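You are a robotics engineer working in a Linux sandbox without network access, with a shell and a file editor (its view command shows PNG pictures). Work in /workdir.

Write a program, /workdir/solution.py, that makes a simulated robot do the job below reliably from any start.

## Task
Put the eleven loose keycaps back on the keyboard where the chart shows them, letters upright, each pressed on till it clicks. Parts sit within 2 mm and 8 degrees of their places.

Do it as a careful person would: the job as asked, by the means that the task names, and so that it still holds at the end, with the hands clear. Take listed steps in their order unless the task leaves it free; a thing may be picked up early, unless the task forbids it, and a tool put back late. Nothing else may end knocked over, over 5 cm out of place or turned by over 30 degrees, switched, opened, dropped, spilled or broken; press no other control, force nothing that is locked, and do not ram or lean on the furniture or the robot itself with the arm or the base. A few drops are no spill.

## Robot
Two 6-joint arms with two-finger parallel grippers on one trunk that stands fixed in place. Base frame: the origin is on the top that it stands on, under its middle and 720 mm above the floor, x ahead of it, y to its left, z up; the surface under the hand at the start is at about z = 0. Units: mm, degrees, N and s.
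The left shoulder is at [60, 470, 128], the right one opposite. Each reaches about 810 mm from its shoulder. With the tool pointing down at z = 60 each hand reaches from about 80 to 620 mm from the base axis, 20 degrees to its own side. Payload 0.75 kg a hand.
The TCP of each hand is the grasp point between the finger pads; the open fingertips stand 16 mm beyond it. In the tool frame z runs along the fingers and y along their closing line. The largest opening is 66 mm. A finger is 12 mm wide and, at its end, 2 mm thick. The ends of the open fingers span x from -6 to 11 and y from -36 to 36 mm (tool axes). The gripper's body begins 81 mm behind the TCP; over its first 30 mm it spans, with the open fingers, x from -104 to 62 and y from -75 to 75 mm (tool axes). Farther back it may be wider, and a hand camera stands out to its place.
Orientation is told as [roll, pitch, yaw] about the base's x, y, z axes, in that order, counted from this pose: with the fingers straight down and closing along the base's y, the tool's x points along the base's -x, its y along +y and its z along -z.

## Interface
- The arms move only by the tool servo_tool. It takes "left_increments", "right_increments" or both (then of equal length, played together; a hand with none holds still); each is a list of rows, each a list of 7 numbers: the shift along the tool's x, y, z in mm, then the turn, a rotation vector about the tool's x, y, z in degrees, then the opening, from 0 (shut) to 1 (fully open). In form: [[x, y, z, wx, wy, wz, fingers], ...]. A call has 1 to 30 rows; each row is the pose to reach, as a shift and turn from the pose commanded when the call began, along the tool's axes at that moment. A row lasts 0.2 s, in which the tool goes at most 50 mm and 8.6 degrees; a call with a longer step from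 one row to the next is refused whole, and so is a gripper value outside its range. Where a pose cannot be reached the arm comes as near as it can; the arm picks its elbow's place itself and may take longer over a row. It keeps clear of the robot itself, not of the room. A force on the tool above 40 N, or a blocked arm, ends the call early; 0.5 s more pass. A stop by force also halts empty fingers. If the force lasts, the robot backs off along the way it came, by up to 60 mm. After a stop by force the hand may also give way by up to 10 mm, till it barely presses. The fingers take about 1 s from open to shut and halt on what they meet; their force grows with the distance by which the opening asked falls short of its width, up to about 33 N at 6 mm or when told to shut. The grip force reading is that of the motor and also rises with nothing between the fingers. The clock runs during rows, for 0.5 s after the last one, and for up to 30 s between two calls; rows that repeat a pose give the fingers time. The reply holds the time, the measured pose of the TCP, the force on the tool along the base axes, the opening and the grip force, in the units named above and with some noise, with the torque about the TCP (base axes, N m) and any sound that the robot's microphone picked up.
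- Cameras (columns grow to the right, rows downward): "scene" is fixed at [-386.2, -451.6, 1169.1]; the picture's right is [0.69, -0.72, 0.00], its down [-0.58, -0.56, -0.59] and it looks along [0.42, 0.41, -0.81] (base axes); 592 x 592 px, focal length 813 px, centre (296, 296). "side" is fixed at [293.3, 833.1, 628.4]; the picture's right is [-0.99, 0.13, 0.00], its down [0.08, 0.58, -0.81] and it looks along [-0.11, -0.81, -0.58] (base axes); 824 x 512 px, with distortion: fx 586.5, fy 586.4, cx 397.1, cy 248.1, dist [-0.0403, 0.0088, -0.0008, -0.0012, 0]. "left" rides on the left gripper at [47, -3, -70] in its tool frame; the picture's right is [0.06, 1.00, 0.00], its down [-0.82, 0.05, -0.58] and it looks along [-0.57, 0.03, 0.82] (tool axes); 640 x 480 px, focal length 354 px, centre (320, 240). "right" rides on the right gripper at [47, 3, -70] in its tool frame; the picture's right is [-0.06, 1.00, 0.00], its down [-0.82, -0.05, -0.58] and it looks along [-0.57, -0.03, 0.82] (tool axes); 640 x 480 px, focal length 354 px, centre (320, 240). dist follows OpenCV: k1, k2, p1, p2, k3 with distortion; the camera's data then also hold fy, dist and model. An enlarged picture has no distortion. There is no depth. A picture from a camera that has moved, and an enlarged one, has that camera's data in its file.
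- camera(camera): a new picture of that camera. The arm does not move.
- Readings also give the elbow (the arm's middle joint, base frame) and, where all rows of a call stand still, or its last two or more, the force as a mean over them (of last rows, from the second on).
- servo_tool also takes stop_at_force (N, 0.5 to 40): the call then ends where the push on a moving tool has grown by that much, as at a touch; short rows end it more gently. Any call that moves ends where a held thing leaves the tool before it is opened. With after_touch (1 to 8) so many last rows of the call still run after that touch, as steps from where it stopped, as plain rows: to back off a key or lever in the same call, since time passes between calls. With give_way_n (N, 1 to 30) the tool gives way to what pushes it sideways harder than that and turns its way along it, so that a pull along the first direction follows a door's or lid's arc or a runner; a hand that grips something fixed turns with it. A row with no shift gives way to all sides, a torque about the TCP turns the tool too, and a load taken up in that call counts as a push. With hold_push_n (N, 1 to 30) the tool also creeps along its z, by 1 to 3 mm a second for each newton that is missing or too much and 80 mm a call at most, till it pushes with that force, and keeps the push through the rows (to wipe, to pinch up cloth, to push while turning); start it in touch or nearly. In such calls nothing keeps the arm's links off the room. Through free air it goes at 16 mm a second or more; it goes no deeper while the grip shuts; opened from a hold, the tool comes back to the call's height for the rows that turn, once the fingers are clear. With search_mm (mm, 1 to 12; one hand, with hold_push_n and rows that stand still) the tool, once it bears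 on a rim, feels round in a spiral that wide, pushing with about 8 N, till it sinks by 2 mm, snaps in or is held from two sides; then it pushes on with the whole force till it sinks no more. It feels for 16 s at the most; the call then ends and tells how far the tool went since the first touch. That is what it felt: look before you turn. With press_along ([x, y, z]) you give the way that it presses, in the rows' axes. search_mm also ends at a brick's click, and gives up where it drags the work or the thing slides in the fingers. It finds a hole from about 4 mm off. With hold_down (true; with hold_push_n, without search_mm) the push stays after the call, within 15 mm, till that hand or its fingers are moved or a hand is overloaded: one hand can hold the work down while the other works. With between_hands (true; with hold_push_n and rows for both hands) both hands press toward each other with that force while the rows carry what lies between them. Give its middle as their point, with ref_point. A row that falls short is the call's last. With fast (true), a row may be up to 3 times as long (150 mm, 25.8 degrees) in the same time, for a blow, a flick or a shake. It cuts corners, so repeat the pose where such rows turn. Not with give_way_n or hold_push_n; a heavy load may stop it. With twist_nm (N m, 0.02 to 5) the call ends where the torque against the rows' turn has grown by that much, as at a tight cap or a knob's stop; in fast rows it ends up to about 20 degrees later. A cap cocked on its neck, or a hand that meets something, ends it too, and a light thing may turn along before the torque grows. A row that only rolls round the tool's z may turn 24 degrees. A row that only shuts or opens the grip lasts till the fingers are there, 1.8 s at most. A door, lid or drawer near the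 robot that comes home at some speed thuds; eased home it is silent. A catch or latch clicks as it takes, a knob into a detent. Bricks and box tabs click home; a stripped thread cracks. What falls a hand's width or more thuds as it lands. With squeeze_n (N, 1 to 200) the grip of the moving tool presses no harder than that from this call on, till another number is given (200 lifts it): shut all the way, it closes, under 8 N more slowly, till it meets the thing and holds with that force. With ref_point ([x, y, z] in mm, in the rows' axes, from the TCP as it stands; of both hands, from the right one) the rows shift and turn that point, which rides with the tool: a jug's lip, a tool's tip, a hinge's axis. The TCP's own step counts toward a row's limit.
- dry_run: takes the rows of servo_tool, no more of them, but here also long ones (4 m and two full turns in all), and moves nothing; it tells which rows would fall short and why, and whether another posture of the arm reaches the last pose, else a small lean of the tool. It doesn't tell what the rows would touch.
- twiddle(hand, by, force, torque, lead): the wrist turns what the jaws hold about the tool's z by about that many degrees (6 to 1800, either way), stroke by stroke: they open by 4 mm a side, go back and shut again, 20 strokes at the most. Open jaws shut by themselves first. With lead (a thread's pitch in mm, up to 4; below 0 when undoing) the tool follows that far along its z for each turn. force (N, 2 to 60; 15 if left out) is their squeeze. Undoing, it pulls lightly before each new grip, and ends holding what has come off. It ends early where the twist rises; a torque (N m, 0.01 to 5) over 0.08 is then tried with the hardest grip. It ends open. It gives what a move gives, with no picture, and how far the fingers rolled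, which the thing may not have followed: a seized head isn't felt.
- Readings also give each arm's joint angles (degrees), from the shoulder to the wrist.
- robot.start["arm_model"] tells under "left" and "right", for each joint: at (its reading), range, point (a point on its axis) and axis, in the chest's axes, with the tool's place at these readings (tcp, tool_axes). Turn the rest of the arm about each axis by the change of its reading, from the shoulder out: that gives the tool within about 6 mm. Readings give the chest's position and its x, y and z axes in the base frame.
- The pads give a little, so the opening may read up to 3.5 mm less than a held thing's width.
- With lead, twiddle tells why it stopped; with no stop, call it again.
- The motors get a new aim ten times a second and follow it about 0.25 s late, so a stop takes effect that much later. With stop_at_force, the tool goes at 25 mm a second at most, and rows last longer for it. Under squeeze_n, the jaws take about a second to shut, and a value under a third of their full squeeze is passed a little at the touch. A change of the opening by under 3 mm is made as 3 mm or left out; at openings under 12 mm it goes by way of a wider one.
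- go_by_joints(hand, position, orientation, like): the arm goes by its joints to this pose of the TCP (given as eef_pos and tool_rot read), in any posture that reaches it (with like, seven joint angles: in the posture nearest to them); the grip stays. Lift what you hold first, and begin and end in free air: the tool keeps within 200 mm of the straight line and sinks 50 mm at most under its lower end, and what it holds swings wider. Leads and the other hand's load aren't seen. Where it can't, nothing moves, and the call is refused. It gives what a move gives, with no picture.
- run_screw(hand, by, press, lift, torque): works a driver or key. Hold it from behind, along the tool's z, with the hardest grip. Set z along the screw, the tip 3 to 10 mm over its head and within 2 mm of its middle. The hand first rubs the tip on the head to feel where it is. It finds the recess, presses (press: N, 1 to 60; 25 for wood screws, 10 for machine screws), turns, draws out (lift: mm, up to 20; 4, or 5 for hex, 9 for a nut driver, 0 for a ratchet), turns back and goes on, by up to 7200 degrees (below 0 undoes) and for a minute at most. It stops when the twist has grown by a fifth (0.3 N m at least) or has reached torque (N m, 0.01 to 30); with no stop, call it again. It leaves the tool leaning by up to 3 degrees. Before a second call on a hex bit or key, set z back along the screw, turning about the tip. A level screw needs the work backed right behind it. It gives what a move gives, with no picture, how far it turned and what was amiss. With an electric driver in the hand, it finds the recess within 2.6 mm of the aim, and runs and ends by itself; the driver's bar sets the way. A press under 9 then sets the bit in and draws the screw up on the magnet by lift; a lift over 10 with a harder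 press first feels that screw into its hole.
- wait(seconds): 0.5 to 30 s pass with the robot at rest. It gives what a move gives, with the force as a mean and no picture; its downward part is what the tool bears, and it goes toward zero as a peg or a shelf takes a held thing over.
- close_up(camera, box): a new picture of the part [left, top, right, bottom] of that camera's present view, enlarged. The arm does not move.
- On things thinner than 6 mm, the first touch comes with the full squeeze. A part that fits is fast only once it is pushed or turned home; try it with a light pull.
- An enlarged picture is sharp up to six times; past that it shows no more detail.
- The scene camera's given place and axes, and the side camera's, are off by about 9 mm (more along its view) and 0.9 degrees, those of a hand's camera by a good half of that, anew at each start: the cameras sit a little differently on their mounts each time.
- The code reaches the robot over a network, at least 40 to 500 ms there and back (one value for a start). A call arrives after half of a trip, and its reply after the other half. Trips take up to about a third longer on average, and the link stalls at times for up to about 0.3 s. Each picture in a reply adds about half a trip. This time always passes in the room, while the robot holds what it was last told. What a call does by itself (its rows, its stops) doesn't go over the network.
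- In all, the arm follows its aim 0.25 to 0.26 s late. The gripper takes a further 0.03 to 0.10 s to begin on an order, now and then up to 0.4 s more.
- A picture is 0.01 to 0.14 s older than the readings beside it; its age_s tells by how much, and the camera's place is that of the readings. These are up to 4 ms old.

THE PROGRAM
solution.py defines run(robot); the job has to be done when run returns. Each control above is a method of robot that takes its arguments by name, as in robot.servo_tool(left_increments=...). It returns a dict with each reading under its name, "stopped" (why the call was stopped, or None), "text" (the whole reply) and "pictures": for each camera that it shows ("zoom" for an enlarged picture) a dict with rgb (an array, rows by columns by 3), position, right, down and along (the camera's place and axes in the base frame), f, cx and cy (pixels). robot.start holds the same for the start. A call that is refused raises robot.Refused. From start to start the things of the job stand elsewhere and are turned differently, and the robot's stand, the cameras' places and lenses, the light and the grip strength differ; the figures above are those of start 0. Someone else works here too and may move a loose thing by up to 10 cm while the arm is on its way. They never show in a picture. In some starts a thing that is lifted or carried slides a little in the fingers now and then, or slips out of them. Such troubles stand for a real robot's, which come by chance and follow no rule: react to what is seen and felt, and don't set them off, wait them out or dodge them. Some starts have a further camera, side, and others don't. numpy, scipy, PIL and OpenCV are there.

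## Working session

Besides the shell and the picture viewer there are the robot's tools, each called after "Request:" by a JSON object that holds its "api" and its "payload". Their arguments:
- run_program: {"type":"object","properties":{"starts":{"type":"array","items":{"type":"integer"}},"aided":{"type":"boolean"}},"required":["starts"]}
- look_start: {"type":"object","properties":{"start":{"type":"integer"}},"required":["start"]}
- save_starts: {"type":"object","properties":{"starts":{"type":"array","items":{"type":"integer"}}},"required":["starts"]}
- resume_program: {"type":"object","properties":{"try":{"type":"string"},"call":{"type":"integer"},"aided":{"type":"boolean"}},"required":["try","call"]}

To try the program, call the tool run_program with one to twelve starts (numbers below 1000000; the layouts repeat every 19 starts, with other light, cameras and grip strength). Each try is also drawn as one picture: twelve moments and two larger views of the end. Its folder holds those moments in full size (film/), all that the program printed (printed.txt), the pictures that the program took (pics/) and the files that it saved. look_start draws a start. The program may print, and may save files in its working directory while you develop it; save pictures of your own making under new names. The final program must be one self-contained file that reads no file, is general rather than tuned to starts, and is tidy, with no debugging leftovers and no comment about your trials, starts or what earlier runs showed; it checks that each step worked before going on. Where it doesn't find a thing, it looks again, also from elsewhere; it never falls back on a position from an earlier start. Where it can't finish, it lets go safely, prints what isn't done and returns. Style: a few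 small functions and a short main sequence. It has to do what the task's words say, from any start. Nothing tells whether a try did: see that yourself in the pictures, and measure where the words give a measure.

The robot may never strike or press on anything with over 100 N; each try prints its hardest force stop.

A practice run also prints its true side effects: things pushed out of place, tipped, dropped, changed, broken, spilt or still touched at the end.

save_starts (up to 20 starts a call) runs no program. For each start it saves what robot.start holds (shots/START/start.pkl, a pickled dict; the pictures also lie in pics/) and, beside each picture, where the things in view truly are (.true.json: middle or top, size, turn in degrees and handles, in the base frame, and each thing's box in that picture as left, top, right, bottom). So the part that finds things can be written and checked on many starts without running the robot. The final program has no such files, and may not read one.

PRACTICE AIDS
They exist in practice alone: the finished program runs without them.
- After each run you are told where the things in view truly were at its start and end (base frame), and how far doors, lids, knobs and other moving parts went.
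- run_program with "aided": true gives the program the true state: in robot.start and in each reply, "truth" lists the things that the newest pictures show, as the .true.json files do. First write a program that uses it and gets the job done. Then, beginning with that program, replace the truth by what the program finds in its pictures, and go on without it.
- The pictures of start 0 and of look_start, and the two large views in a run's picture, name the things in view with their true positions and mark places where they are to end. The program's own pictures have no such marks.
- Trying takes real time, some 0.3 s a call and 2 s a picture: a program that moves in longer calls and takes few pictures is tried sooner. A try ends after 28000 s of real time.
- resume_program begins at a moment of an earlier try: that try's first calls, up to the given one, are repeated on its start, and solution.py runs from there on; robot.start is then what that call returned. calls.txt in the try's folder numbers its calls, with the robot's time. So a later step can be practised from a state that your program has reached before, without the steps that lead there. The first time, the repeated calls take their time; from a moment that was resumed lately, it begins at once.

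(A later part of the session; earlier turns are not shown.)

```bash
cd /workdir/dev; cat c_find.py
```

```text
# ---------------------------------------------------------------- fingers

def fingers(gap):
    return [(FINGER + [0, gap / 2, 0]) * [1, side, 1] for side in (1, -1)]


def finger_mask(view, tool, gap, margin):
    """The part of a picture that the fingers cover, widened by some mm."""
    mask = np.zeros(view.grey.shape, np.uint8)
    for finger in fingers(gap):
        corners = view.project(tool, finger)
        corners[[0, -1]] += 3 * (corners[[0, -1]] - corners[[1, -2]])
        cv2.fillPoly(mask, [np.int32(corners)], 1)
    size = 2 * int(margin * view.scale(tool)) + 1
    return cv2.dilate(mask, np.ones((size, size)))


def find_fingers(view, tool, gap):
    """The true pose of the tool in a picture of its own camera, and how well its fingers fit."""
    one, other = fingers(gap)
    points, ways = map(np.concatenate, zip(strew(one, 0.7), strew(other[::-1], 0.7)))
    points, ways = points[points[:, 2] > -12], ways[points[:, 2] > -12]
    tries = [view.slide(tool, [0, 0, TIP], (0, 0), nearer) for nearer in range(-30, 31, 2)]
    shifts, scores = zip(*[best_shift(view, t, (points[::4], ways[::4]), 70, -1) for t in tries])
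    best = np.argmax(scores)
    guess = view.slide(tries[best], [0, 0, TIP], shifts[best])
    return fit_outline(view, guess, lambda _: (points, ways), [9, 9, 9, 0.4, 0.1, 0.4], [7, 4, 2, 2])


# ---------------------------------------------------------------- keyboard and chart

# A grid of keys in a picture: its pose, the keys with a letter and their glyphs, those with a bare slider,
# and whether no other way of laying the grid fits nearly as well.
Sight = namedtuple("Sight", "pose lettered bare sure")


def nearest(places, model, within):
    """Pairs of a place and a point of the model that lie within some distance of each other."""
    if len(places) == 0:
        return np.zeros((2, 0), int)
    gaps = norm(places[:, None] - model, axis=2)
    best = gaps.argmin(0)
    paired = np.flatnonzero(gaps[best, range(len(model))] < within)
    return best[paired], paired


def key_places(view, thing, marks):
    """Where the keys lie that these marks are on; a mark is its pixel and its offset from the key."""
    return view.onto(thing, marks[:, :2], marks[:, 4]) - marks[:, 2:]


def vote(view, guesses, marks_on, model, reach):
    """The guesses, each shifted so that many marks fall on keys, the best first."""
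    found, bins = [], np.arange(-reach - 1, reach + 2, 2)
    for guess in guesses:
        shifts = (key_places(view, guess, marks_on(guess)) - model[:, None]).reshape(-1, 3)
        votes = cv2.GaussianBlur(np.histogram2d(shifts[:, 0], shifts[:, 1], bins=(bins, bins))[0], (0, 0), 1.2,
                                 borderType=cv2.BORDER_CONSTANT)
        found.append((votes.max(), guess @ flat(bins[list(np.unravel_index(votes.argmax(), votes.shape))] + 1)))
    return [thing for _, thing in sorted(found, key=lambda f: -f[0])]


def fit_grid(view, guess, marks_on, model):
    """Refines the pose of a grid of keys by the marks on them."""
    thing, change = guess, np.zeros(6)
    for within in (5, 4, 2.5, 1.2, 1.0):
        marks = marks_on(thing)
        seen, keys = nearest(key_places(view, thing, marks), model, within)
        if len(keys) < 6:
            return None
        marks = marks[seen]
        weight = np.where(marks[:, 4:] < 0, 0.4, 1)

        def miss(v):
            return (view.project(nudged(guess, v), model[keys] + marks[:, 2:]) - marks[:, :2]) * weight

        change = least_squares(lambda v: np.r_[miss(v).ravel(), v / [200, 200, 30, 3, 3, 30]], change,
                               loss="soft_l1", f_scale=0.5).x
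        thing = nudged(guess, change)
    return Sight(thing, dict.fromkeys(keys[marks[:, 4] >= 0]), set(keys[marks[:, 4] < 0].tolist()), False)


def search_grid(view, guesses, marks_on, model):
    """As fit_grid, from guesses that may be far off."""
    fits = [fit_grid(view, guess, marks_on, model) for guess in vote(view, guesses, marks_on, model, 200)[:4]]
    if not any(fits):
        return None
    thing = max(filter(None, fits), key=lambda fit: len(fit.lettered) + len(fit.bare)).pose
    places = key_places(view, thing, marks_on(thing))
    steps = np.unique(np.round(model[:, None] - model, 3).reshape(-1, 3), axis=0)
    counts = np.array([len(nearest(places - step, model, 1.5)[1]) for step in steps])
    first, second = np.argsort(-counts)[:2]
    fit = fit_grid(view, thing @ pose(steps[first]), marks_on, model)
    return fit and fit._replace(sure=counts[first] >= max(counts[second] + 2, 24))


def marks_at(view, thing, points, offset):
    return np.c_[view.project(thing, points), np.tile(offset, (len(points), 1))]


def read_keys(view, hulls, thing, places, least, most):
    """The glyphs of the letters that stand at some places of a thing, by the number of the place."""
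    middles, sizes = mark_boxes(view, hulls, thing, places[0, 2], least, most)
    return {int(key): glyph(view, thing, middles[i], sizes[i]) for i, key in zip(*nearest(middles, places, least / 3))}


def red_spots(view):
    """The hulls, in pixels, of the bright red patches."""
    red = view.smooth[..., 0] - view.smooth[..., 1:].mean(2)
    mask = np.uint8((red > 25) & (red > 0.48 * view.smooth[..., 0]))
    outlines = cv2.findContours(mask, cv2.RETR_LIST, cv2.CHAIN_APPROX_SIMPLE)[0]
    return [cv2.convexHull(o)[:, 0] for o in outlines if 6 < cv2.contourArea(o) < 5000]


def find_keyboard(view, board, wide=False):
    """Finds the keyboard within half a key of a guess, or anywhere if the search is wide."""
    hulls, spots = legends(view, max(7, 2.6 * view.f / (view.camera[2, 3] - SEAT_HEIGHT))), red_spots(view)

    def marks_on(thing):
        letters, heights = mark_boxes(view, hulls, thing, CAP_HEIGHT, 4.2, 8.3)
        sliders, sizes = mark_boxes(view, spots, thing, SLIDER[2], 4.5, 9.2)
        return np.r_[marks_at(view, thing, letters[heights[:, 1] > 4.2], LEGEND),
                     marks_at(view, thing, sliders[sizes[:, :2].min(1) > 4.2], SLIDER)]

    if wide:
        guesses = [lifted(board @ flat((0, 0), turn), z) for turn in range(-36, 37, 3) for z in range(-30, 31, 15)]
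        sight = search_grid(view, guesses, marks_on, SEATS)
    else:
        sight = fit_grid(view, vote(view, [board], marks_on, SEATS, 9)[0], marks_on, SEATS)
    return sight and sight._replace(lettered=read_keys(view, hulls, sight.pose, SEATS + LEGEND, 4.2, 8.3))


def plan_view(view, board, hidden):
    """The brightness of the keyboard's top, at each place of PLAN that shows."""
    pixels = np.float32(view.project(board, PLAN))
    plan = np.log(cv2.remap(view.smooth.mean(2), pixels, None, cv2.INTER_LINEAR) + 30)
    return np.where(cv2.remap(1 - hidden, pixels, None, cv2.INTER_NEAREST), plan - np.median(plan), np.nan)


def find_stray(plan, before, known):
    """The place on the keyboard where two plans differ as if a cap lay there, but for some known keys; or None."""
    near = [np.roll(before, shift, (0, 1)) for shift in product(range(-2, 3), repeat=2)]
    changed = np.maximum(plan - np.max(near, 0), np.min(near, 0) - plan) > 0.1
    for key in known:
        changed &= abs(PLAN - SEATS[key])[..., :2].max(2) > 12
    share = cv2.GaussianBlur(np.float32(changed), (0, 0), 12)
    STRAY.append((plan, changed, share.max()))
    peak = PLAN[np.unravel_index(share.argmax(), share.shape)]
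    return PLAN[changed & (norm(PLAN - peak, axis=2) < 17)].mean(0) if share.max() > 0.12 else None


def find_chart(view, board):
    """Finds the chart that stands behind the keyboard."""
    behind = [flat(carry(board, [0, back, 0]), heading(board) + turn) @ CHART_FACE
              for back in range(90, 400, 15) for turn in range(-28, 29, 4)]
    hulls = legends(view, max(7, 5 * view.scale(behind[0])), 0.35)

    def marks_on(thing):
        letters, sizes = mark_boxes(view, hulls, thing, 0, 9, 20)
        return marks_at(view, thing, letters[(sizes[:, 0] > 7) & (sizes[:, 1] > 9)], np.zeros(3))

    sight = search_grid(view, behind, marks_on, CELLS)
    return sight and sight._replace(lettered=read_keys(view, hulls, sight.pose, CELLS, 9, 20))


# ---------------------------------------------------------------- caps

# A cap in a picture: a level frame, its shape in that frame and, if it is letter up, the letter's middle, size and glyph.
Cap = namedtuple("Cap", "pose shape legend size glyph", defaults=(CAP, None, None, None))


def cap_outline(view, thing, shape, step=0.5):
    hull = cv2.convexHull(np.float32(view.project(thing, shape)), returnPoints=False)[:, 0]
    return strew(shape[np.r_[hull, hull[0]]], step)


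def turned(thing, shape, span, step):
    return [Cap(thing @ flat((0, 0), turn), shape) for turn in range(0, span, step)]


def find_outline(view, guesses, within, hidden, least=0.6):
    """The cap, within some mm of one of the guesses, whose outline lies best on the picture's edges; or None."""
    scale, fits = view.scale(guesses[0].pose), []
    shifts, scores = zip(*[best_shift(view, g.pose, cap_outline(view, g.pose, g.shape, 2), within * scale, -1)
                           for g in guesses])
    for i in np.argsort(scores)[-4:]:
        shape, reaches = guesses[i].shape, np.maximum(np.array([0.9, 0.6, 0.35, 0.25]) * scale, 2)
        thing, quality = fit_outline(view, view.slide(guesses[i].pose, [0, 0, 0], shifts[i]),
                                     lambda t: cap_outline(view, t, shape), [9, 9, 9, 0.1, 0.1, 9], reaches, hidden)
        fits.append((quality, Cap(thing, shape)))
    quality, cap = max(fits, key=lambda fit: fit[0])
    QUAL.append([(round(q, 2), int(c.shape[:, 2].max()), round(heading(c.pose))) for q, c in fits])
    return cap if quality > least else None


def find_legend(view, hulls, thing, within):
    """The middle and the size, in a cap's frame, of the letter that is nearest to the cap; or None."""
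    middles, sizes = mark_boxes(view, hulls, thing, CAP_HEIGHT, 4.0, 9.5)
    gaps = norm(middles[:, :2], axis=1)
    return (middles[gaps.argmin()], sizes[gaps.argmin()]) if (gaps < within).any() else None


def find_upright(view, guess, within, hidden):
    """Finds a cap, letter up, within some mm of a guess; its turn is taken from the guess if that has a legend."""
    hulls = legends(view, 2.6 * view.scale(guess.pose))
    letter = find_legend(view, hulls, guess.pose, within + 2)
    if letter is None:
        return None
    if guess.legend is None:
        cap = find_outline(view, turned(guess.pose @ flat(letter[0]), CAP, 90, 6), 3, hidden)
    else:
        cap = find_outline(view, [Cap(guess.pose @ pose(letter[0] - guess.legend))], 0.5, hidden)
    letter = cap and find_legend(view, hulls, cap.pose, 3)
    if letter is None:
        return None
    upright = max(turned(cap.pose, CAP, 360, 90), key=lambda c: carry(inv(cap.pose) @ c.pose, LEGEND) @ letter[0]).pose
    letter = find_legend(view, hulls, upright, 3)
    return letter and Cap(upright, CAP, *letter, glyph(view, upright, *letter))


def find_tipped(view, guess, within, hidden):
    """Finds a cap that shows no letter, within some mm of a guess; it lies as the guess does if that is tipped too."""
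    guesses = turned(guess.pose, ON_WALL, 360, 12) + turned(guess.pose, ON_TOP, 90, 9)
    return find_outline(view, guesses if guess.shape is CAP else [guess], within, hidden, 0.75)


def light_spots(view, hidden):
    """The places on the table of light patches as large as a cap."""
    steps = np.arange(-320, 321, 2)
    places = np.stack([*np.meshgrid(steps + view.camera[0, 3], steps + view.camera[1, 3]), np.full((321, 321), 5)], -1)
    pixels = view.project(WORLD, places).astype(np.float32)
    green = cv2.remap(view.smooth[..., 1], pixels, None, cv2.INTER_LINEAR, borderMode=cv2.BORDER_REPLICATE)
    green, middle = cv2.GaussianBlur(green, (0, 0), 1), cv2.GaussianBlur(green, (0, 0), 2.5)
    around = [np.roll(green, (round(10 * np.sin(a)), round(10 * np.cos(a))), (0, 1)) for a in np.arange(16) * np.pi / 8]
    score = (middle + 10) / (np.sort(around, axis=0)[-3] + 10)
    free = cv2.remap(1 - hidden, pixels, None, cv2.INTER_NEAREST) > 0
    peak = (middle == cv2.dilate(middle, np.ones((11, 11)))) & free & view.shows(pixels, 6) & (score > 1.4)
    peak &= norm(places - view.camera[:3, 3], axis=2) < 1.5 * view.camera[2, 3]
    return places[peak]


def table_depth(view):
    """How far ahead the red top of the table is seen to reach."""
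    rows, columns = np.nonzero(cv2.erode(np.uint8(view.smooth[..., 0] > 1.3 * view.smooth[..., 1] + 3), np.ones((7, 7))))
    return np.percentile(view.onto(WORLD, np.c_[columns, rows], 0)[:, 0], 99.8) if len(rows) > 5000 else 0.0
```

```bash
cd /workdir/dev; cat d_arm.py e_room.py
```

```text
# ---------------------------------------------------------------- arms

JOINTS = [0, 1, 3, 4, 5, 6]
PLAY = np.array([0, 1.2, 0.2, 0, 0.15, 0])
LEAST_BEND = 20  # of the wrist; near straight, two of its joints turn about the same axis
STIFFNESS = 5500  # N mm per degree
OPEN = 66.0
# How far off may be: each joint's zero, the arm's foot, and the middle of the fingertips from the TCP.
DOUBT = np.r_[2, 1, 1, 4, 3, 2, 12, 12, 8, 0.6, 0.6, 0.1, 2, 1.5, 1.5, 0.6, 0.6, 0.1]
USUAL = np.r_[np.zeros(12), 3, np.zeros(5)]


class Arm:
    """An arm with its hand and camera; it learns how far its readings are off."""

    def __init__(self, robot, side):
        self.robot, self.side, self.sign = robot, side, 1 if side == "left" else -1
        start, model = robot.start, robot.start["arm_model"][side]
        self.zero, self.points, self.axes, self.range = (
            np.array(model[k], float)[JOINTS] for k in ("at", "point", "axis", "range"))
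        self.range[4, 0] = LEAST_BEND
        self.axes /= norm(self.axes, axis=1)[:, None]
        self.chest = frame(start["chest axes"], start["chest position"])
        self.end = frame(model["tool_axes"], model["tcp"])
        self.errors, self.sightings, self.heard = USUAL, [], ""
        self.take(start)
        self.aim, self.way, self.opening = self.q.copy(), np.zeros(6), OPEN
        self.lens = View(start["pictures"][side])
        self.told_mount = inv(self.chain(self.q)[0]) @ self.lens.camera
        self.mount = inv(self.tool) @ self.lens.camera

    def chain(self, q):
        """The tool's pose as it is read at these joint angles, and its Jacobian."""
        m, axes, points = self.chest, [], []
        for axis, point, angle in zip(self.axes, self.points, q - self.zero):
            axes.append(m[:3, :3] @ axis)
            points.append(carry(m, point))
            joint = pose(turn=axis * angle)
            joint[:3, 3] = point - joint[:3, :3] @ point
            m = m @ joint
        m = m @ self.end
        return m, np.vstack([np.radians(np.cross(axes, m[:3, 3] - np.array(points))).T, np.transpose(axes)])

    def unchain(self, read, q):
        for _ in range(30):
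            m, jacobian = self.chain(q)
            miss = np.r_[read[:3, 3] - m[:3, 3], parts(read @ inv(m))[3:]]
            if norm(miss) < 1e-2:
                return q
            step = np.linalg.solve(jacobian.T @ jacobian + 1e-5 * np.eye(6), jacobian.T @ miss)
            q = q + step * min(1, 25 / abs(step).max())
        return None

    def true(self, q, errors=None):
        e = self.errors if errors is None else errors
        return nudged(nudged(WORLD, e[6:12]) @ self.chain(q + e[:6])[0], e[12:])

    @property
    def tool(self):
        return self.true(self.q)

    def elbow(self, q):
        """The pose of the upper arm."""
        waist, shoulder = (q + self.errors[:6])[:2]
        return self.chest @ pose(self.points[1], (0, 0, -self.sign * waist)) @ pose(turn=(0, shoulder, 0))

    def solve(self, goal, spare=1.0):
        """The joint angles for a true pose of the tool, with some degrees to spare; None if it is out of reach."""
        e = self.errors
        read = inv(nudged(WORLD, e[6:12])) @ goal @ inv(nudged(WORLD, e[12:]))
        x, y, _ = read[:3, 3] - 200 * read[:3, 2] - self.points[0]
        waist = -np.degrees(np.arctan2(y, x)) * self.sign
        q = self.unchain(read, np.array([waist, 10, 80, 0, 90, waist + self.sign * heading(read)]))
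        if q is None:
            return None
        q = (q - e[:6] + 180) % 360 - 180
        return q if (q > self.range[:, 0] + spare).all() and (q < self.range[:, 1] - spare).all() else None

    def take(self, reply):
        self.reply, side = reply, self.side
        turn = Rotation.from_euler("xyz", reply[side + "_tool_rot"], degrees=True).as_rotvec(degrees=True)
        q = np.array(reply[side + "_joint angles"])[JOINTS]
        self.q = self.unchain(pose(reply[side + "_eef_pos"], turn) @ DOWN, q)
        self.gap, self.force = reply[side + "_finger_gap"], np.array(reply[side + "_ft_force"])
        self.heard += str(reply.get("heard", ""))

    def play(self, path, **options):
        """Leads the motors' aim through a list of joint angles."""
        for first in range(0, len(path), 30):
            piece, back = path[first:first + 30], inv(self.chain(self.aim)[0])
            rows = [parts(back @ self.chain(q)[0]).tolist() + [self.opening / OPEN] for q in piece]
            self.take(self.robot.servo_tool(**{self.side + "_increments": rows}, **options))
            moved = piece[-1] - (piece[-2] if len(piece) > 1 and (piece[-2] != piece[-1]).any() else self.aim)
            self.way = np.where(abs(moved) > 1e-6, np.sign(moved), self.way)
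            self.aim = piece[-1]
            if self.reply["stopped"] or "out of reach" in self.reply["text"]:
                self.aim, self.way = self.q.copy(), np.zeros(6)
                raise Trouble(self.reply["stopped"] or f"the {self.side} hand fell short")

    def glide(self, *stops):
        path = [self.aim]
        for q in stops:
            paces = np.array([self.chain(at)[1] @ (q - path[-1]) for at in np.linspace(path[-1], q, 6)])
            count = max(norm(paces[:, :3], axis=1).max() / 38, norm(paces[:, 3:], axis=1).max() / 8,
                        abs(q - path[-1]).max() / 8)
            path += list(np.linspace(path[-1], q, int(count) + 2)[1:])
        self.play(path[1:])

    def step(self, goal, **options):
        """One short move toward a pose, which makes up for the joints' friction."""
        q = self.solve(goal)
        if q is None:
            raise Trouble(f"the {self.side} hand cannot reach {goal[:3, 3].round()}")
        change = q - self.q
        way = np.where(abs(change) > 0.15 * PLAY, np.sign(change), self.way)
        aim = self.aim + change + (way - self.way) * PLAY / 2
        count = int(abs(aim - self.aim).max() / 1.5) + 1
        self.play(list(np.linspace(self.aim, aim, count + 1)[1:]), **options)
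        self.way = way

    def settle(self, goal, within=0.5, tries=10):
        """Steps toward a pose till the tool is within some mm of it, or bears on something."""
        for _ in range(tries):
            if (abs(parts(inv(goal) @ self.tool)) < np.r_[within * np.array([1, 1, 1.5]), 1, 1, 1.5]).all():
                return True
            self.step(goal)
            if self.force[2] > 10:
                break
        return False

    def push(self, force):
        """Adds about so many N to the downward push of the tool."""
        self.glide(self.aim - np.degrees(self.chain(self.q)[1][2]) * force / STIFFNESS)

    def grip(self, opening, **options):
        self.opening = opening
        self.play([self.aim], **options)

    def look(self, thing=None, span=40):
        """A picture of the hand's camera, enlarged to some mm round a thing if one is given."""
        if thing is None:
            picture = self.robot.camera(camera=self.side)["pictures"][self.side]
        else:
            self.lens.camera = self.tool @ self.mount
            half = np.clip(span / 2 * self.lens.scale(thing), 40, 238) * np.array([4 / 3, 1])
            middle = np.clip(self.lens.project(thing, [0, 0, 5]), half, self.lens.size - half)
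            box = np.round(np.r_[middle - half, middle + half]).astype(int).tolist()
            picture = self.robot.close_up(camera=self.side, box=box)["pictures"]["zoom"]
        view = View(picture)
        self.q = self.unchain(view.camera @ inv(self.told_mount), self.q)
        view.camera = self.tool @ self.mount
        return view


def calibrate(arms, board):
    """Fits the arms' errors and the keyboard's pose to all the sightings of the keyboard."""
    def miss(v):
        keyboard, terms = board @ flat(v[:2], v[2]), []
        for arm, errors in zip(arms, v[3:].reshape(len(arms), -1)):
            terms += [parts(inv(arm.true(q, errors) @ arm.mount @ seen) @ keyboard) / [0.7, 0.7, 0.7, 0.3, 0.3, 0.3]
                      for q, seen in arm.sightings] + [(errors - USUAL) / DOUBT]
        return np.concatenate(terms)

    v = least_squares(miss, np.concatenate([np.zeros(3)] + [arm.errors for arm in arms])).x
    for arm, errors in zip(arms, v[3:].reshape(len(arms), -1)):
        arm.errors = errors
    return board @ flat(v[:2], v[2])


# ---------------------------------------------------------------- clearance

def block(low, high):
    """Points that fill a box."""
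    steps = [np.linspace(a, b, int((b - a) / 16) + 2) for a, b in zip(low, high)]
    return np.stack(np.meshgrid(*steps), -1).reshape(-1, 3)


# The hand behind its fingers, in the tool frame: rail, bracket, camera and wrist.
HAND = np.concatenate([block((-28, -76, -105), (28, 76, -60)), block((-106, -26, -138), (0, 26, -85)),
                       block((0, -14, -105), (64, 14, -68)), block((-32, -32, -230), (32, 32, -105))])
# The corners of the elbow, in the upper arm's frame.
ELBOW = np.array([[x, y * side, z] for x, y, z in ((-20, 25, 315), (15, 47, 315), (60, 57, 300)) for side in (1, -1)])
# A wall may stand right beside the right arm's foot.
FOOT_RADIUS = 102


class Room:
    """The arms, and what is known of the things round them."""

    def __init__(self, robot):
        self.arms = [Arm(robot, side) for side in ("left", "right")]
        self.working = list(self.arms)
        self.board = self.chart = None
        self.depth, self.wall = 520.0, self.arms[1].points[0, 1] - FOOT_RADIUS
        # The keys that lacked a cap at first, those that still do, and the letters that the chart shows.
        self.wanted, self.bare, self.glyphs = set(), set(), {}
        # Places on the table where a cap seems to lie, and such that proved empty.
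        self.spots, self.empty = [], []
        # A pose of the right hand that shows the whole keyboard, in the keyboard's frame, and what it showed at first.
        self.overlook = self.plan = None

    def distances(self, points):
        """How far each point is from the walls, the trunk, the arms' feet, the keyboard and the chart."""
        gaps = [self.depth - points[:, 0], points[:, 1] - self.wall, norm(points[:, :2], axis=1) - 45]
        gaps += [norm((points - arm.points[0])[:, :2], axis=1) - FOOT_RADIUS for arm in self.arms]
        if self.board is not None:
            gaps.append((abs(carry(inv(self.board), points)) - [149, 54, CAP_HEIGHT]).max(1))
        if self.chart is not None:
            x, y, z = carry(inv(self.chart), points).T
            gaps.append(np.max([abs(x) - 211, z, 0.68 * y - 0.73 * z - 80, points[:, 2] - 180], axis=0))
        return np.array(gaps)

    def clearances(self, arm, q, opening):
        """How far an arm is from each thing, the last of them the loose caps on the table."""
        back = np.linspace(0, 76, 7)
        finger = np.c_[np.minimum(6 + 0.36 * back, 27), opening / 2 + np.minimum(2 + 0.47 * back, 30), TIP - back]
        points = carry(arm.true(q), np.concatenate([HAND] + [finger * [x, y, 1] for x in (-1, 0, 1) for y in (-1, 1)]))
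        return np.r_[self.distances(points).min(1), carry(arm.elbow(q), ELBOW)[:, 1].min() - self.wall,
                     points[:len(HAND), 2].min(), points[:, 2].min() - CAP_HEIGHT]

    def allows(self, arm, tool, opening, margin):
        q = arm.solve(tool, 6)
        return q is not None and self.clearances(arm, q, opening)[:-1].min() > margin

    def reaches(self, arm, tool, opening):
        """Whether a hand can come down to a pose, with its fingertips clear of the other caps."""
        tips = carry(tool, [[0, opening / 2 + 2, TIP], [0, -opening / 2 - 2, TIP]])
        return (all(norm(tips - spot, axis=1).min() > 18 for spot in self.spots)
                and all(self.allows(arm, backed(tool, back), opening, 6) for back in (0, 40)))

    def in_sight(self, view, place):
        return self.distances(np.linspace(place, view.camera[:3, 3], 80)).min() > 3

    def viewpoint(self, arm, place, yaw, back):
        """A pose that shows a place beside the fingers, leaning as far as the arm's reach asks; or None."""
        outward = np.subtract(place, arm.points[0])[:2]
        axis = np.array([outward[1], -outward[0], 0]) / norm(outward)
        for lean in (0, 10, -10, 20, -20, 30, -30, 40):
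            tool = pose(place, axis * lean) @ hand_at([0, 0, 0], yaw, 0, back) @ pose([0.21 * back - 32, 0, 0])
            if self.allows(arm, tool, arm.opening, 18) and arm.solve(lifted(tool, 30)) is not None:
                return tool

    def passable(self, arm, stops, margin):
        """Whether a way keeps a margin from everything, but for its two ends, which may lie closer."""
        path = np.concatenate([np.linspace(a, b, int(abs(b - a).max() / 4) + 2) for a, b in zip(stops, stops[1:])])
        gone = np.r_[0, np.cumsum(abs(np.diff(path, axis=0))[:, :3].max(1))][:, None] * margin / 16
        gaps = np.array([self.clearances(arm, q, arm.opening) for q in path])
        return (gaps > np.minimum(np.minimum(gaps[0] + gone, gaps[-1] + gone[-1] - gone) - 3, margin)).all()

    def routes(self, arm, here, goal):
        """Ways between two poses, the low and short ones first."""
        def raised(tool, height):
            return backed(tool, max(height - tool[2, 3], 0) / max(-tool[2, 2], 0.5))

        def outward(tool):
            away = (tool[:3, 3] - arm.points[0]) * [1, 1, 0]
            return pose(away * max(300 / norm(away) - 1, 0)) @ tool

        for z in (48, 80, 130, 190, 240):
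            first, last = raised(here, z), raised(goal, z)
            yield [first, last, goal]
            yield [first, outward(first), outward(last), last, goal]
        for (z, top), (x, y), like in product(((48, 60), (80, 90), (48, 150), (80, 230), (130, 230), (240, 240)),
                                              ((290, 260), (380, 380), (170, 150)), (here, goal)):
            yield [raised(here, z), hand_at([x, y * arm.sign, top], heading(like)), raised(goal, z), goal]

    def travel(self, arm, goal):
        """Takes a hand to a pose by a way that is clear, once the other hand is out of the way."""
        for other in [a for a in self.working if a is not arm]:
            self.park(other)
        self.working = [arm]
        for margin in (14, 5, 0):
            for route in self.routes(arm, arm.tool, goal):
                stops = [arm.solve(tool) for tool in route if not np.allclose(tool, arm.tool)]
                if all(q is not None for q in stops) and self.passable(arm, [arm.q] + stops, margin):
                    return arm.glide(*stops)
        raise Trouble(f"the {arm.side} hand has no clear way to {goal[:3, 3].round()}")

    def visit(self, arm, goal):
        """As travel, to a pose that can be done without; tells whether the hand got there."""
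        try:
            if goal is not None:
                self.travel(arm, goal)
        except Trouble as trouble:
            say('TROUBLE (visit)', trouble, len(arm.robot.log))
            return False
        return goal is not None

    def park(self, arm):
        others, self.working = [a for a in self.working if a is not arm], []
        self.travel(arm, hand_at([310, 400 * arm.sign, 235]))
        self.working = others
```

```bash
cd /workdir/dev; cat f_look.py; cat dbg.py rec.py chaos.py
```

```text
# ---------------------------------------------------------------- looking round

LETTER_BLOCK = np.array([-25, 10, 0])
# Places to look at, lane by lane, that cover the table.
LANES = [np.array([x, y, 0]) for y, first in ((-230, 40), (230, 40), (400, 200), (-400, 200), (-70, 110), (70, 110))
         for x in range(first, 640, 130)]


def arm_for(room, place):
    return min(room.arms, key=lambda arm: norm((place - arm.points[0])[:2]))


def learn_mount(room, arm):
    """Finds where the hand's camera truly sits, from the fingers in its picture."""
    fits = []
    for x, y, yaw in ((310, 400, 0), (290, 260, -60), (170, 180, 0), (310, 330, 90)):
        room.travel(arm, hand_at([x, y * arm.sign, 235], yaw * arm.sign))
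        view = arm.look()
        tool, quality = find_fingers(view, arm.tool, arm.gap)
        fits.append((quality, inv(tool) @ view.camera))
        if quality > 0.9:
            break
    quality, arm.mount = max(fits, key=lambda fit: fit[0])
    say('mount', len(fits), round(quality, 2))
    if quality < 0.6:
        raise Trouble(f"the {arm.side} camera does not show its fingers")


def level(board):
    return lifted(flat(board[:2, 3], heading(board)), SEAT_HEIGHT)


def locate_keyboard(room, arm):
    """Looks from place to place till the keyboard is seen for certain."""
    known = [] if room.board is None else [carry(room.board, LETTER_BLOCK)]
    for place in known + [[x, y, SEAT_HEIGHT] for y in (20, -90, 130) for x in (270, 350, 190)]:
        for back in (210, 160, 135):
            if not room.visit(arm, room.viewpoint(arm, place, 0, back)):
                break
            view = arm.look()
            sight = find_keyboard(view, level(flat(place, -90)), wide=True)
            if sight is None:
                break
            if sight.sure:
                room.board = level(sight.pose)
                return view, sight
            place = carry(sight.pose, LETTER_BLOCK)
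    raise Trouble("the keyboard was not found")


def learn_arm(room, arm):
    """Calibrates an arm by views of the keyboard from all sides, and notes the bare switches."""
    def note(view, sight):
        arm.sightings.append((arm.q, inv(view.camera) @ sight.pose))
        room.board = calibrate(room.arms, room.board)
        room.bare = (room.bare | sight.bare) - set(sight.lettered)

    note(*locate_keyboard(room, arm))
    for aside, yaw, back in ((0, 0, 150), (25, 45, 130), (-20, -90, 130), (-40, 90, 130), (-25, -170, 130)):
        place = carry(room.board, LETTER_BLOCK + [aside * arm.sign, 0, 0])
        if room.visit(arm, room.viewpoint(arm, place, yaw * arm.sign, back)):
            view = arm.look()
            sight = find_keyboard(view, room.board)
            if sight and len(sight.lettered) > 7 and room.bare.isdisjoint(sight.lettered):
                note(view, sight)
    say('arm', len(arm.sightings), parts(room.board)[[0, 1, 5]], arm.errors[:6], len(room.bare))
    if len(arm.sightings) < 3:
        raise Trouble(f"the {arm.side} hand does not see the keyboard well enough")


def read_chart(room):
    """Finds the chart, and the letter that it shows for each bare switch."""
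    for aside, back, lean, arm in product((0, 70, -70), (190, 130, 260), (38, 50), room.arms[::-1]):
        tool = hand_at(carry(room.board, [aside - 25, back, 63]), heading(room.board) + 90, lean, 215) @ pose([20, 0, 0])
        if tool[2, 3] < 215 or not room.allows(arm, tool, OPEN, 18) or not room.visit(arm, tool):
            continue
        sight = find_chart(arm.look(), room.board)
        if sight and len(sight.lettered) > 20:
            sight = find_chart(arm.look(sight.pose @ pose([-35, 15, 0]), 230), room.board)
            if sight and sight.sure:
                room.chart, room.glyphs = sight.pose, sight.lettered | room.glyphs
                if room.bare <= set(room.glyphs):
                    return
    raise Trouble("the chart could not be read")


def right_keys(room, sight):
    """The keys of a sight whose letters stand upright and agree with the chart."""
    return {key for key, ink in sight.lettered.items() if key in room.glyphs and ink @ room.glyphs[key] > 0.85}


def track_keyboard(room, arm, thing=None):
    """Takes the keyboard's pose from a new picture, if need be from farther back."""
    for back in (0, 30, 40):
        if back:
            arm.step(backed(arm.tool, back))
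        sight = find_keyboard(arm.look(thing, 170), level(room.board))
        say(' kb', sight and (len(sight.bare), parts(inv(room.board) @ sight.pose), len(sight.lettered), len(right_keys(room, sight))))
        if sight and len(right_keys(room, sight)) > max(3, 0.7 * len(sight.lettered)):
            room.board = sight.pose
            return sight
    raise Trouble("the keyboard is not where it was")


def overlook(room):
    """A sight and a plan of the whole keyboard, always from the same place above it."""
    arm = room.arms[1]
    arm.opening = OPEN
    locate_keyboard(room, arm)
    if room.overlook is None:
        room.overlook = inv(room.board) @ room.viewpoint(arm, carry(room.board, [0, -14, 0]), 0, 240)
    room.travel(arm, room.board @ room.overlook)
    arm.settle(room.board @ room.overlook, 2, 2)
    sight = track_keyboard(room, arm, room.board @ pose(LETTER_BLOCK))
    view = arm.look(room.board, 280)
    whole = find_keyboard(view, room.board) or sight
    return sight, plan_view(view, whole.pose, finger_mask(view, arm.tool, arm.gap, 1.5))


def look_for_caps(room, arm, place, yaw):
    """Notes the spots round a place where a loose cap seems to lie."""
    arm.opening = OPEN
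    if room.visit(arm, room.viewpoint(arm, place, yaw, 260)):
        view = arm.look()
        room.depth = max(room.depth, table_depth(view))
        for spot in light_spots(view, finger_mask(view, arm.tool, arm.gap, 2)):
            if room.in_sight(view, spot) and all(norm(spot - known) > 22 for known in room.spots + room.empty):
                room.spots.append(spot)


def survey(room, near=None, yaw=0):
    """Looks over the table, from near a place outward, till there is a spot for each bare switch."""
    places = [p for p in LANES if near is None or norm(p - near) < 260]
    if near is not None:
        places.sort(key=lambda p: norm(p - near) + 150 * (arm_for(room, p) not in room.working))
    for place in places:
        if len(room.spots) < len(room.bare) and room.distances(place[None]).min() > -30:
            look_for_caps(room, arm_for(room, place), place, yaw * np.sign(place[1]))
    say('spots', len(room.spots), len(room.bare), round(room.depth))
LOG=open('out.txt','w')
def say(*a): print(' '.join(' '.join(str(x).split()) for x in a).replace('[ ','['),file=LOG,flush=True)
NAMES='1234567890QWERTYUIOPASDFGHJKLZXCVBNM'
QUAL=[]
STRAY=[]
import pickle
class Rec:
    def __init__(s,robot):
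        s._r=robot; s.start=robot.start; s.Refused=robot.Refused; s.log=[('start',{},s._strip(robot.start))]; s.tag=''; s.notes=[]
    def _strip(s,r):
        d={k:v for k,v in r.items() if k!='pictures'}
        d['pictures']={c:{k:(cv2.imencode('.png',v)[1] if k=='rgb' else v) for k,v in p.items()} for c,p in r.get('pictures',{}).items()}
        return d
    def __getattr__(s,name):
        f=getattr(s._r,name)
        def g(**kw):
            r=f(**kw); d=s._strip(r); d['tag']=s.tag; s.log.append((name,kw,d)); return r
        return g
    def note(s,**kw): s.log[-1][2].update(kw)
    def save(s):
        pickle.dump(s.log,open('log.pkl','wb'))
        r=s.room; pickle.dump(dict(stray=[(p.astype(np.float16),c,m) for p,c,m in STRAY],plan=r.plan,chart=r.chart,glyphs=r.glyphs,depth=r.depth,arms=[(a.errors,a.mount) for a in r.arms]),open('state.pkl','wb'))
def run(robot):
    np.set_printoptions(precision=2,suppress=True,linewidth=200)
    robot=Rec(robot)
    try: body(robot)
    except Exception:
        import traceback; say(traceback.format_exc()[-900:]); print('FAILED')
    finally: robot.save()
ATTEMPTS=50
_rng=np.random.default_rng(CHAOS_SEED); _set=set_on_stem; _left=[CHAOS_N]
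def set_on_stem(room,arm,held,key):
    global _rng
    if _left[0]==CHAOS_N: _rng=np.random.default_rng([CHAOS_SEED,int(abs(arm.q[0])*1000)])
    if _left[0]>0 and _rng.random()<.75:
        for _ in range(40):
            if _rng.random()<CHAOS_KB:
                p=carry(room.board,[_rng.uniform(-125,90),_rng.uniform(-35,35),_rng.uniform(25,55)])
                tool=hand_at(p,heading(arm.tool)+_rng.uniform(-60,60),_rng.uniform(-25,25),TIP)
            else:
                p=carry(room.board,[_rng.uniform(-220,220),_rng.uniform(-150,40),0]); p[2]=_rng.uniform(40,110)
                if room.distances(np.array([[p[0],p[1],5]])).min()<15: continue
                tool=hand_at(p,heading(arm.tool)+_rng.uniform(-60,60),_rng.uniform(-40,40),TIP)
            if room.allows(arm,tool,AJAR,8):
                room.travel(arm,tool); arm.grip(AJAR); _left[0]-=1
                raise Trouble(f'CHAOS {NAMES[key]}')
    _set(room,arm,held,key)
```

```bash
cd /workdir/dev; cat g_job.py; cat p4.py
```

```text
# ---------------------------------------------------------------- choosing a way

AJAR, SQUEEZE = 28.0, 8
TIP_HEIGHT = 2.7
ROLL = 72
QUARTERS = (90, 0, 180, -90)
# Poses of the tool in a cap's frame: straight down with the fingertips low on its walls, and any that will hold.
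STRAIGHT = [hand_at([0, 0, TIP_HEIGHT], yaw, 0, TIP) for yaw in QUARTERS]
ANY = [hand_at([0, 0, TIP_HEIGHT + abs(lean) / 20], yaw + skew, lean, TIP)
       for skew in (0, 20, -20, 45) for lean in (0, 15, -15, 25, -25, 35) for yaw in QUARTERS]
# These lean toward the top of a tipped cap, so that the hand can roll it over to the other side.
ROLLING = [hand_at([-2.6, 0, 5.2], 180, 40, TIP), hand_at([-2.2, 0, 4.8], 0, 40 - ROLL, TIP)]


def seat_of(room, key):
    return room.board @ pose(SEATS[key])


def ways(room, grasps, *things):
    """The arms, the nearer first, and the grasps with which they reach all of some poses."""
    middle = np.mean([thing[:3, 3] for thing in things], axis=0)
    arms = sorted(room.arms, key=lambda arm: norm(middle - arm.points[0]))
    return ((arm, grasp) for grasp in grasps for arm in arms
            if all(room.reaches(arm, thing @ grasp, AJAR) for thing in things))


def direct_ways(room, thing, key):
    return ways(room, STRAIGHT, thing, lifted(seat_of(room, key), 15))


def free_rests(room, near):
    """Poses on the table with room round them, the nearest first."""
    places = np.array(list(product(range(70, 460, 25), range(-325, 326, 25), [5])))
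    places = [p for p in places[room.distances(places).min(0) > 35] if all(norm(p - spot) > 40 for spot in room.spots)]
    return [flat(place, yaw) for place in sorted(places, key=lambda p: norm(p - near)) for yaw in (-90, 0, 180, 90)]


def relay(room, thing, grasps, serves, turn=WORLD):
    """An arm, a grasp and a pose on the table that serves, to which a cap can be taken; or None."""
    takes = list(islice(ways(room, grasps, thing), 4))
    for rest in free_rests(room, carry(room.board, [0, -120, 0])) if takes else []:
        for arm, grasp in takes:
            if room.reaches(arm, rest @ turn @ grasp, AJAR) and serves(rest):
                return arm, grasp, rest @ turn


def plan_relay(room, cap, key):
    """How to bring a cap nearer to its end: where a hand can take it to its key, or can roll it, or rolled."""
    if cap.shape is CAP:
        return relay(room, cap.pose, ANY, lambda rest: any(direct_ways(room, rest, key)))
    return (relay(room, cap.pose, ROLLING, lambda rest: True, rolled(cap.shape, -ROLL))
            or relay(room, cap.pose, ANY, lambda rest: any(ways(room, ROLLING, rest))))


# ---------------------------------------------------------------- handling caps

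def look_at(arm, guess, within):
    """What the functions that find a cap need, from a new picture."""
    view = arm.look(guess.pose, 30 + 2 * within)
    return view, guess, within, finger_mask(view, arm.tool, arm.gap, 1)


def identify(room, spot):
    """Looks closely at a spot; gives the cap that lies there, if any, and its key if its letter shows."""
    arm, tipped = arm_for(room, spot), []
    arm.opening = OPEN
    for yaw in (0, 90, -90, 160):
        if not room.visit(arm, room.viewpoint(arm, spot, yaw * arm.sign, 110)):
            continue
        seen = look_at(arm, Cap(flat(spot)), 22)
        cap = find_upright(*seen)
        if cap:
            (best, key), (second, _) = sorted(((cap.glyph @ room.glyphs[k], k) for k in room.wanted), reverse=True)[:2]
            say('cap', NAMES[key], parts(cap.pose)[[0, 1, 2, 5]], np.round([best, second], 2))
            if best > max(0.9, second + 0.04):
                return cap, key
        tipped.append(find_tipped(*seen))
        say('tipped', spot[:2].round(), tipped[-1] and (parts(tipped[-1].pose)[[0, 1, 2, 5]], tipped[-1].shape is ON_WALL), max(QUAL[-1])[0], len(arm.robot.log))
        if len(tipped) > 1 and len({id(cap and cap.shape) for cap in tipped[-2:]}) == 1:
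            break
    return next(filter(None, tipped[::-1]), None), None


def pinch(arm, tool):
    """Shuts the fingers at a pose and lifts them; tells whether they hold something."""
    n = arm.settle(tool, 0.9, 6)
    say(' down', n, parts(inv(tool) @ arm.tool)[:3], arm.force)
    arm.grip(0, squeeze_n=SQUEEZE)
    arm.step(lifted(arm.tool, 12))
    return arm.gap > 6


def take(room, arm, cap, grasp):
    """Steers the fingers round a cap by sight and takes it up."""
    arm.opening = AJAR
    room.travel(arm, backed(cap.pose @ grasp, 35))
    for back, within in ((30, 14), (11, 3)):
        arm.settle(backed(cap.pose @ grasp, back), 1.5)
        cap = (find_upright if cap.shape is CAP else find_tipped)(*look_at(arm, cap, within))
        if cap is None:
            raise Trouble("the cap is not where it was")
    if not pinch(arm, cap.pose @ grasp):
        raise Trouble("the fingers missed the cap")
    return cap


def see_held(arm, cap, grasp):
    """The cap that was taken, with its pose in the tool frame."""
    held = find_upright(*look_at(arm, cap._replace(pose=arm.tool @ inv(grasp)), 5))
    say(' held', held and parts(grasp @ inv(arm.tool) @ held.pose)[[0, 1, 2, 5]], arm.gap)
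    if held is None or (grasp @ inv(arm.tool) @ held.pose)[2, 3] < -2:
        raise Trouble("the cap does not sit well in the fingers")
    return held._replace(pose=inv(arm.tool) @ held.pose)


def follow_held(arm, held):
    """The held cap as it sits now; it may have slid along the fingers."""
    view, slides = arm.look(arm.tool @ held.pose), [pose([0, 0, z]) @ held.pose for z in np.arange(-1, 6, 0.25)]
    matches = [glyph(view, arm.tool @ slid, held.legend, held.size) @ held.glyph for slid in slides]
    say(' hold', round(max(matches), 2), np.argmax(matches) / 4 - 1, arm.gap)
    if max(matches) < 0.6:
        raise Trouble("the cap has turned in the fingers")
    return held._replace(pose=slides[np.argmax(matches)])


def set_down(room, arm, grasp, rest):
    """Lays what the hand holds on the table, to be dealt with next."""
    room.travel(arm, backed(rest @ grasp, 25))
    for height in (6, 0):
        arm.settle(lifted(rest, height) @ grasp, 1.2, 3)
    arm.grip(AJAR)
    room.spots.insert(0, np.r_[rest[:2, 3], 5])
    arm.step(backed(arm.tool, 25))


def let_go(room, arm):
    """Draws a hand back; a cap that it still holds is laid on the table."""
    if arm.tool[2, 3] < 70:
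        arm.step(backed(arm.tool, 20))
    if arm.opening == 0 and arm.gap > 6:
        grasp = hand_at([0, 0, TIP_HEIGHT + 2], 90, 0, TIP)
        rests = sorted(free_rests(room, arm.tool[:3, 3])[:200], key=lambda r: norm(parts(inv(arm.tool) @ r @ grasp)))
        for rest in rests:
            if room.reaches(arm, rest @ grasp, AJAR):
                return set_down(room, arm, grasp, rest)


# ---------------------------------------------------------------- at the keyboard

def set_on_stem(room, arm, held, key):
    """Lowers the held cap till the fingertips are level with the other keys, and lets it sink on its stem."""
    def over(height):
        return lifted(seat_of(room, key), height) @ inv(held.pose)

    room.travel(arm, over(30))
    track_keyboard(room, arm)
    arm.settle(over(14), 1.5)
    held = follow_held(arm, held)
    height = CAP_HEIGHT - 0.5 - carry(inv(held.pose), [0, 0, TIP])[2]
    n = arm.settle(over(max(height, 6) + 1.5), 0.6)
    arm.step(over(height))
    say(' try', n, round(height, 1), parts(inv(seat_of(room, key)) @ arm.tool @ held.pose), arm.force)
    arm.grip(arm.gap + 2.3)
    arm.step(backed(arm.tool, 25))
    if key not in right_keys(room, track_keyboard(room, arm)):
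        raise Trouble("the cap does not sit on its stem")


def press_home(room, arm, key, yaw):
    """Presses on a cap with the shut fingers till it clicks, or till the push is firm."""
    tool = hand_at(carry(seat_of(room, key), [0, 0, CAP_HEIGHT]), yaw, 0, TIP)
    arm.opening = 0
    arm.step(backed(tool, 12))
    arm.settle(backed(tool, 4), 1.0)
    clicks, above = arm.heard.count("snap"), arm.aim
    arm.step(tool)
    for _ in range(10):
        if arm.heard.count("snap") > clicks or arm.force[2] > 28:
            break
        arm.push(5)
    say(' press', NAMES[key], parts(inv(tool) @ arm.tool)[:3], arm.force, arm.heard.count("snap") - clicks or 'TROUBLE no click')
    arm.glide(above)
    arm.step(backed(tool, 25))
    room.bare.discard(key)


def hover(room, place, opening, yaws):
    """Takes a hand over a place of the keyboard, and finds the keyboard from there."""
    for yaw, arm in product(yaws, room.working + room.arms):
        tool = room.board @ hand_at(place, yaw, 0, TIP)
        arm.opening = opening
        if room.allows(arm, backed(tool, 12), opening, 6) and room.visit(arm, backed(tool, 50)):
            with suppress(Trouble):
                track_keyboard(room, arm)
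            return arm, hand_at(place, yaw, 0, TIP)
    raise Trouble("no hand reaches a place on the keyboard")


def lift_off(room, place, holes):
    """Takes a stray cap off the keyboard: from the tops of the keys, or else out of a hole between them."""
    yaws, height = next(PINCHES)
    arm, tool = hover(room, place + [0, 0, height], 36, yaws)
    arm.settle(room.board @ backed(tool, 22), 1.5)
    holds = pinch(arm, room.board @ tool)
    hole = min(SEATS[list(holes)], key=lambda seat: norm(seat - place), default=None)
    if not holds and hole is not None and norm((hole - place)[:2]) < 10:
        tool[:3, 3] = hole + [0, 0, TIP + CAP_HEIGHT - 2.5]
        arm.grip(17.5)
        arm.settle(room.board @ backed(tool, 6), 0.5)
        pinch(arm, room.board @ tool)
    say('lift_off', place, arm.gap)
    let_go(room, arm)


PINCHES = cycle((np.roll(QUARTERS, i), height) for height in (2.5, 1.0) for i in range(3))


def check_keyboard(room):
    """Looks over the keyboard, presses on caps that have yet to click, and takes a stray cap off it."""
    for _ in range(3):
        sight, plan = overlook(room)
        right = right_keys(room, sight) & room.wanted
        room.bare |= sight.bare & room.wanted
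        stray = find_stray(plan, room.plan, right)
        say('check', ''.join(NAMES[k] for k in right), '?', ''.join(NAMES[k] for k in room.wanted - right - sight.bare), stray, round(STRAY[-1][2], 2), len(STRAY) - 1, len(room.arms[0].robot.log))
        if stray is None or len(room.spots) >= len(room.bare - right):
            break
        lift_off(room, stray, room.wanted - right - sight.bare)
        if len(room.spots) >= len(room.bare - right):
            break
    for key in right & room.bare:
        arm, tool = hover(room, SEATS[key] + [0, 0, CAP_HEIGHT], AJAR, QUARTERS)
        press_home(room, arm, key, heading(room.board @ tool))


# ---------------------------------------------------------------- the job

def advance(room, spot):
    """Fits the cap at a spot, or brings it a step nearer to that."""
    cap, key = identify(room, spot)
    if cap is None:
        room.empty.append(spot)
        return
    way = cap.shape is CAP and next(direct_ways(room, cap.pose, key), None)
    if way:
        arm, grasp = way
        say('direct', arm.side, round(heading(grasp)))
        room.bare.add(key)
        set_on_stem(room, arm, see_held(arm, take(room, arm, cap, grasp), grasp), key)
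        return press_home(room, arm, key, heading(arm.tool))
    way = plan_relay(room, cap, key)
    if not way:
        say('TROUBLE no way', spot[:2].round())
        return room.spots.append(spot)
    arm, grasp, rest = way
    say('relay', arm.side, parts(grasp @ inv(DOWN))[3:].round(), parts(rest).round())
    take(room, arm, cap, grasp)
    set_down(room, arm, grasp, rest)


def fit_caps(room):
    """Fits cap after cap; after a step that failed, it checks the keyboard and looks round from there."""
    mishap, yaws = None, [0, 90, -90, 45]
    for _ in range(ATTEMPTS):
        try:
            if mishap is not None or not (room.spots and room.bare):
                let_go(room, room.working[0])
                check_keyboard(room)
                survey(room, mishap, yaws[0])
            if not room.spots and mishap is None:
                yaws, room.empty = yaws[1:], []
            if not room.bare or not yaws:
                return
            mishap = None
            if room.spots:
                advance(room, room.spots.pop(0))
        except Trouble as trouble:
            arm = room.working[0]
            say('TROUBLE', trouble, len(arm.robot.log), arm.tool[:3, 3].round(), arm.gap)
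            mishap, room.empty = arm.tool[:3, 3] * [1, 1, 0], []


ATTEMPTS = 40


def body(robot):
    room = Room(robot)
    robot.room = room
    for arm in room.arms:
        learn_mount(room, arm)
        learn_arm(room, arm)
    room.wanted = set(room.bare)
    read_chart(room)
    room.plan = overlook(room)[1]
    survey(room)
    fit_caps(room)
    say('LEFT', [NAMES[k] for k in room.bare])
    for arm in room.arms:
        room.park(arm)
"""Offline test of the planner: each layout's caps, and caps tipped at random places."""
import util,pickle,sys,time,lay
for f in ('a_geom','b_view','c_find','d_arm','e_room','f_look','g_job'): exec(open(f+'.py').read())
def say(*a): pass
NAMES='1234567890QWERTYUIOPASDFGHJKLZXCVBNM'; ORDER='QERYPAFGKCB'
class R: pass
rng=np.random.default_rng(int(sys.argv[1])); mode=sys.argv[2]
def play(self,path,**o): self.q=self.aim=path[-1]
Arm.play=play
def job(room,cap,key):
    txt=''
    for step in range(7):
        a=arm_for(room,cap.pose[:3,3]); a.opening=OPEN
        if sum(room.visit(a,room.viewpoint(a,cap.pose[:3,3]*[1,1,0]+[0,0,5],yaw*a.sign,110)) for yaw in (90,0))<2: txt+='v'
        def take(a,g):
            a.opening=AJAR; room.travel(a,backed(cap.pose@g,35)); a.opening=0; a.glide(a.solve(lifted(cap.pose@g,12)))
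        way=cap.shape is CAP and next(direct_ways(room,cap.pose,key),None)
        if way:
            a,g=way; take(a,g); room.travel(a,lifted(seat_of(room,key),30)@g); return txt
        way=plan_relay(room,cap,key)
        if not way: raise Trouble('no way '+txt)
        a,g,rest=way; take(a,g); room.travel(a,backed(rest@g,25)); roll=rest[2,2]<.9
        txt+='R' if roll else 'm' if any(np.allclose(g,s) for s in STRAIGHT) else 'l'
        cap=Cap(flat(rest[:2,3],heading(rest)),(CAP if cap.shape is ON_WALL else ON_WALL) if roll else cap.shape)
    raise Trouble('endless '+txt)
for n in map(int,sys.argv[3:]):
    t0=time.time(); r=R(); r.start=pickle.load(open(f'/workdir/shots/{n}/start.pkl','rb')); r.log=[]
    room=Room(r); caps,kb,ch=lay.layout(n); out=[]; slow=0
    for a in room.arms: a.errors=USUAL+rng.normal(size=18)*DOUBT*np.r_[np.full(6,.8),np.full(12,.3)]
    room.board=level(flat(kb['centre'],-90))
    room.chart=flat(carry(flat(ch['centre'],ch['yaw']),[0,-22,0]),ch['yaw'])@CHART_FACE; room.depth=kb['centre'][0]+375
    C=[flat(c['centre'],c['yaw']) for c in caps]
    if mode=='all':
        a=room.arms[1]; t=room.viewpoint(a,carry(room.board,[0,-14,0]),0,240); out.append(f'over {room.visit(a,t)} {t[2,2]:.2f}')
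        out.append('lanes missed %d'%sum(not room.visit(a,room.viewpoint(a,p,0,260)) for p in LANES if room.distances(p[None]).min()>-30 for a in [arm_for(room,p)]))
    for i in range(11 if mode=='all' else 6):
        room.spots=[d[:3,3]+[0,0,5] for d in C[i+1:]]; key=NAMES.index(ORDER[i])
        if mode=='all': cap=Cap(C[i])
        else:
            while True:
                p=np.r_[rng.uniform(40,520),rng.uniform(-380,380),5] if i%2 else carry(room.board,[rng.uniform(-190,190),rng.uniform(-95,95),0])*[1,1,0]+[0,0,5]
                if room.distances(p[None]).min()>12 and all(norm(p-s)>25 for s in room.spots): break
            cap=Cap(flat(p,rng.uniform(-180,180)),[ON_WALL,ON_WALL,ON_TOP][i%3])
        t=time.time()
        try: out.append(job(room,cap,key) or '.')
        except Trouble as e: out.append(f'[{cap.pose[:2,3].round()} d{room.distances(cap.pose[None,:3,3]).min():.0f}/{room.distances(cap.pose[None,:3,3]).argmin()} {e}]')
        slow=max(slow,time.time()-t)
    print(n,f'{time.time()-t0:.0f}s max {slow:.0f}s',*out,flush=True)
```

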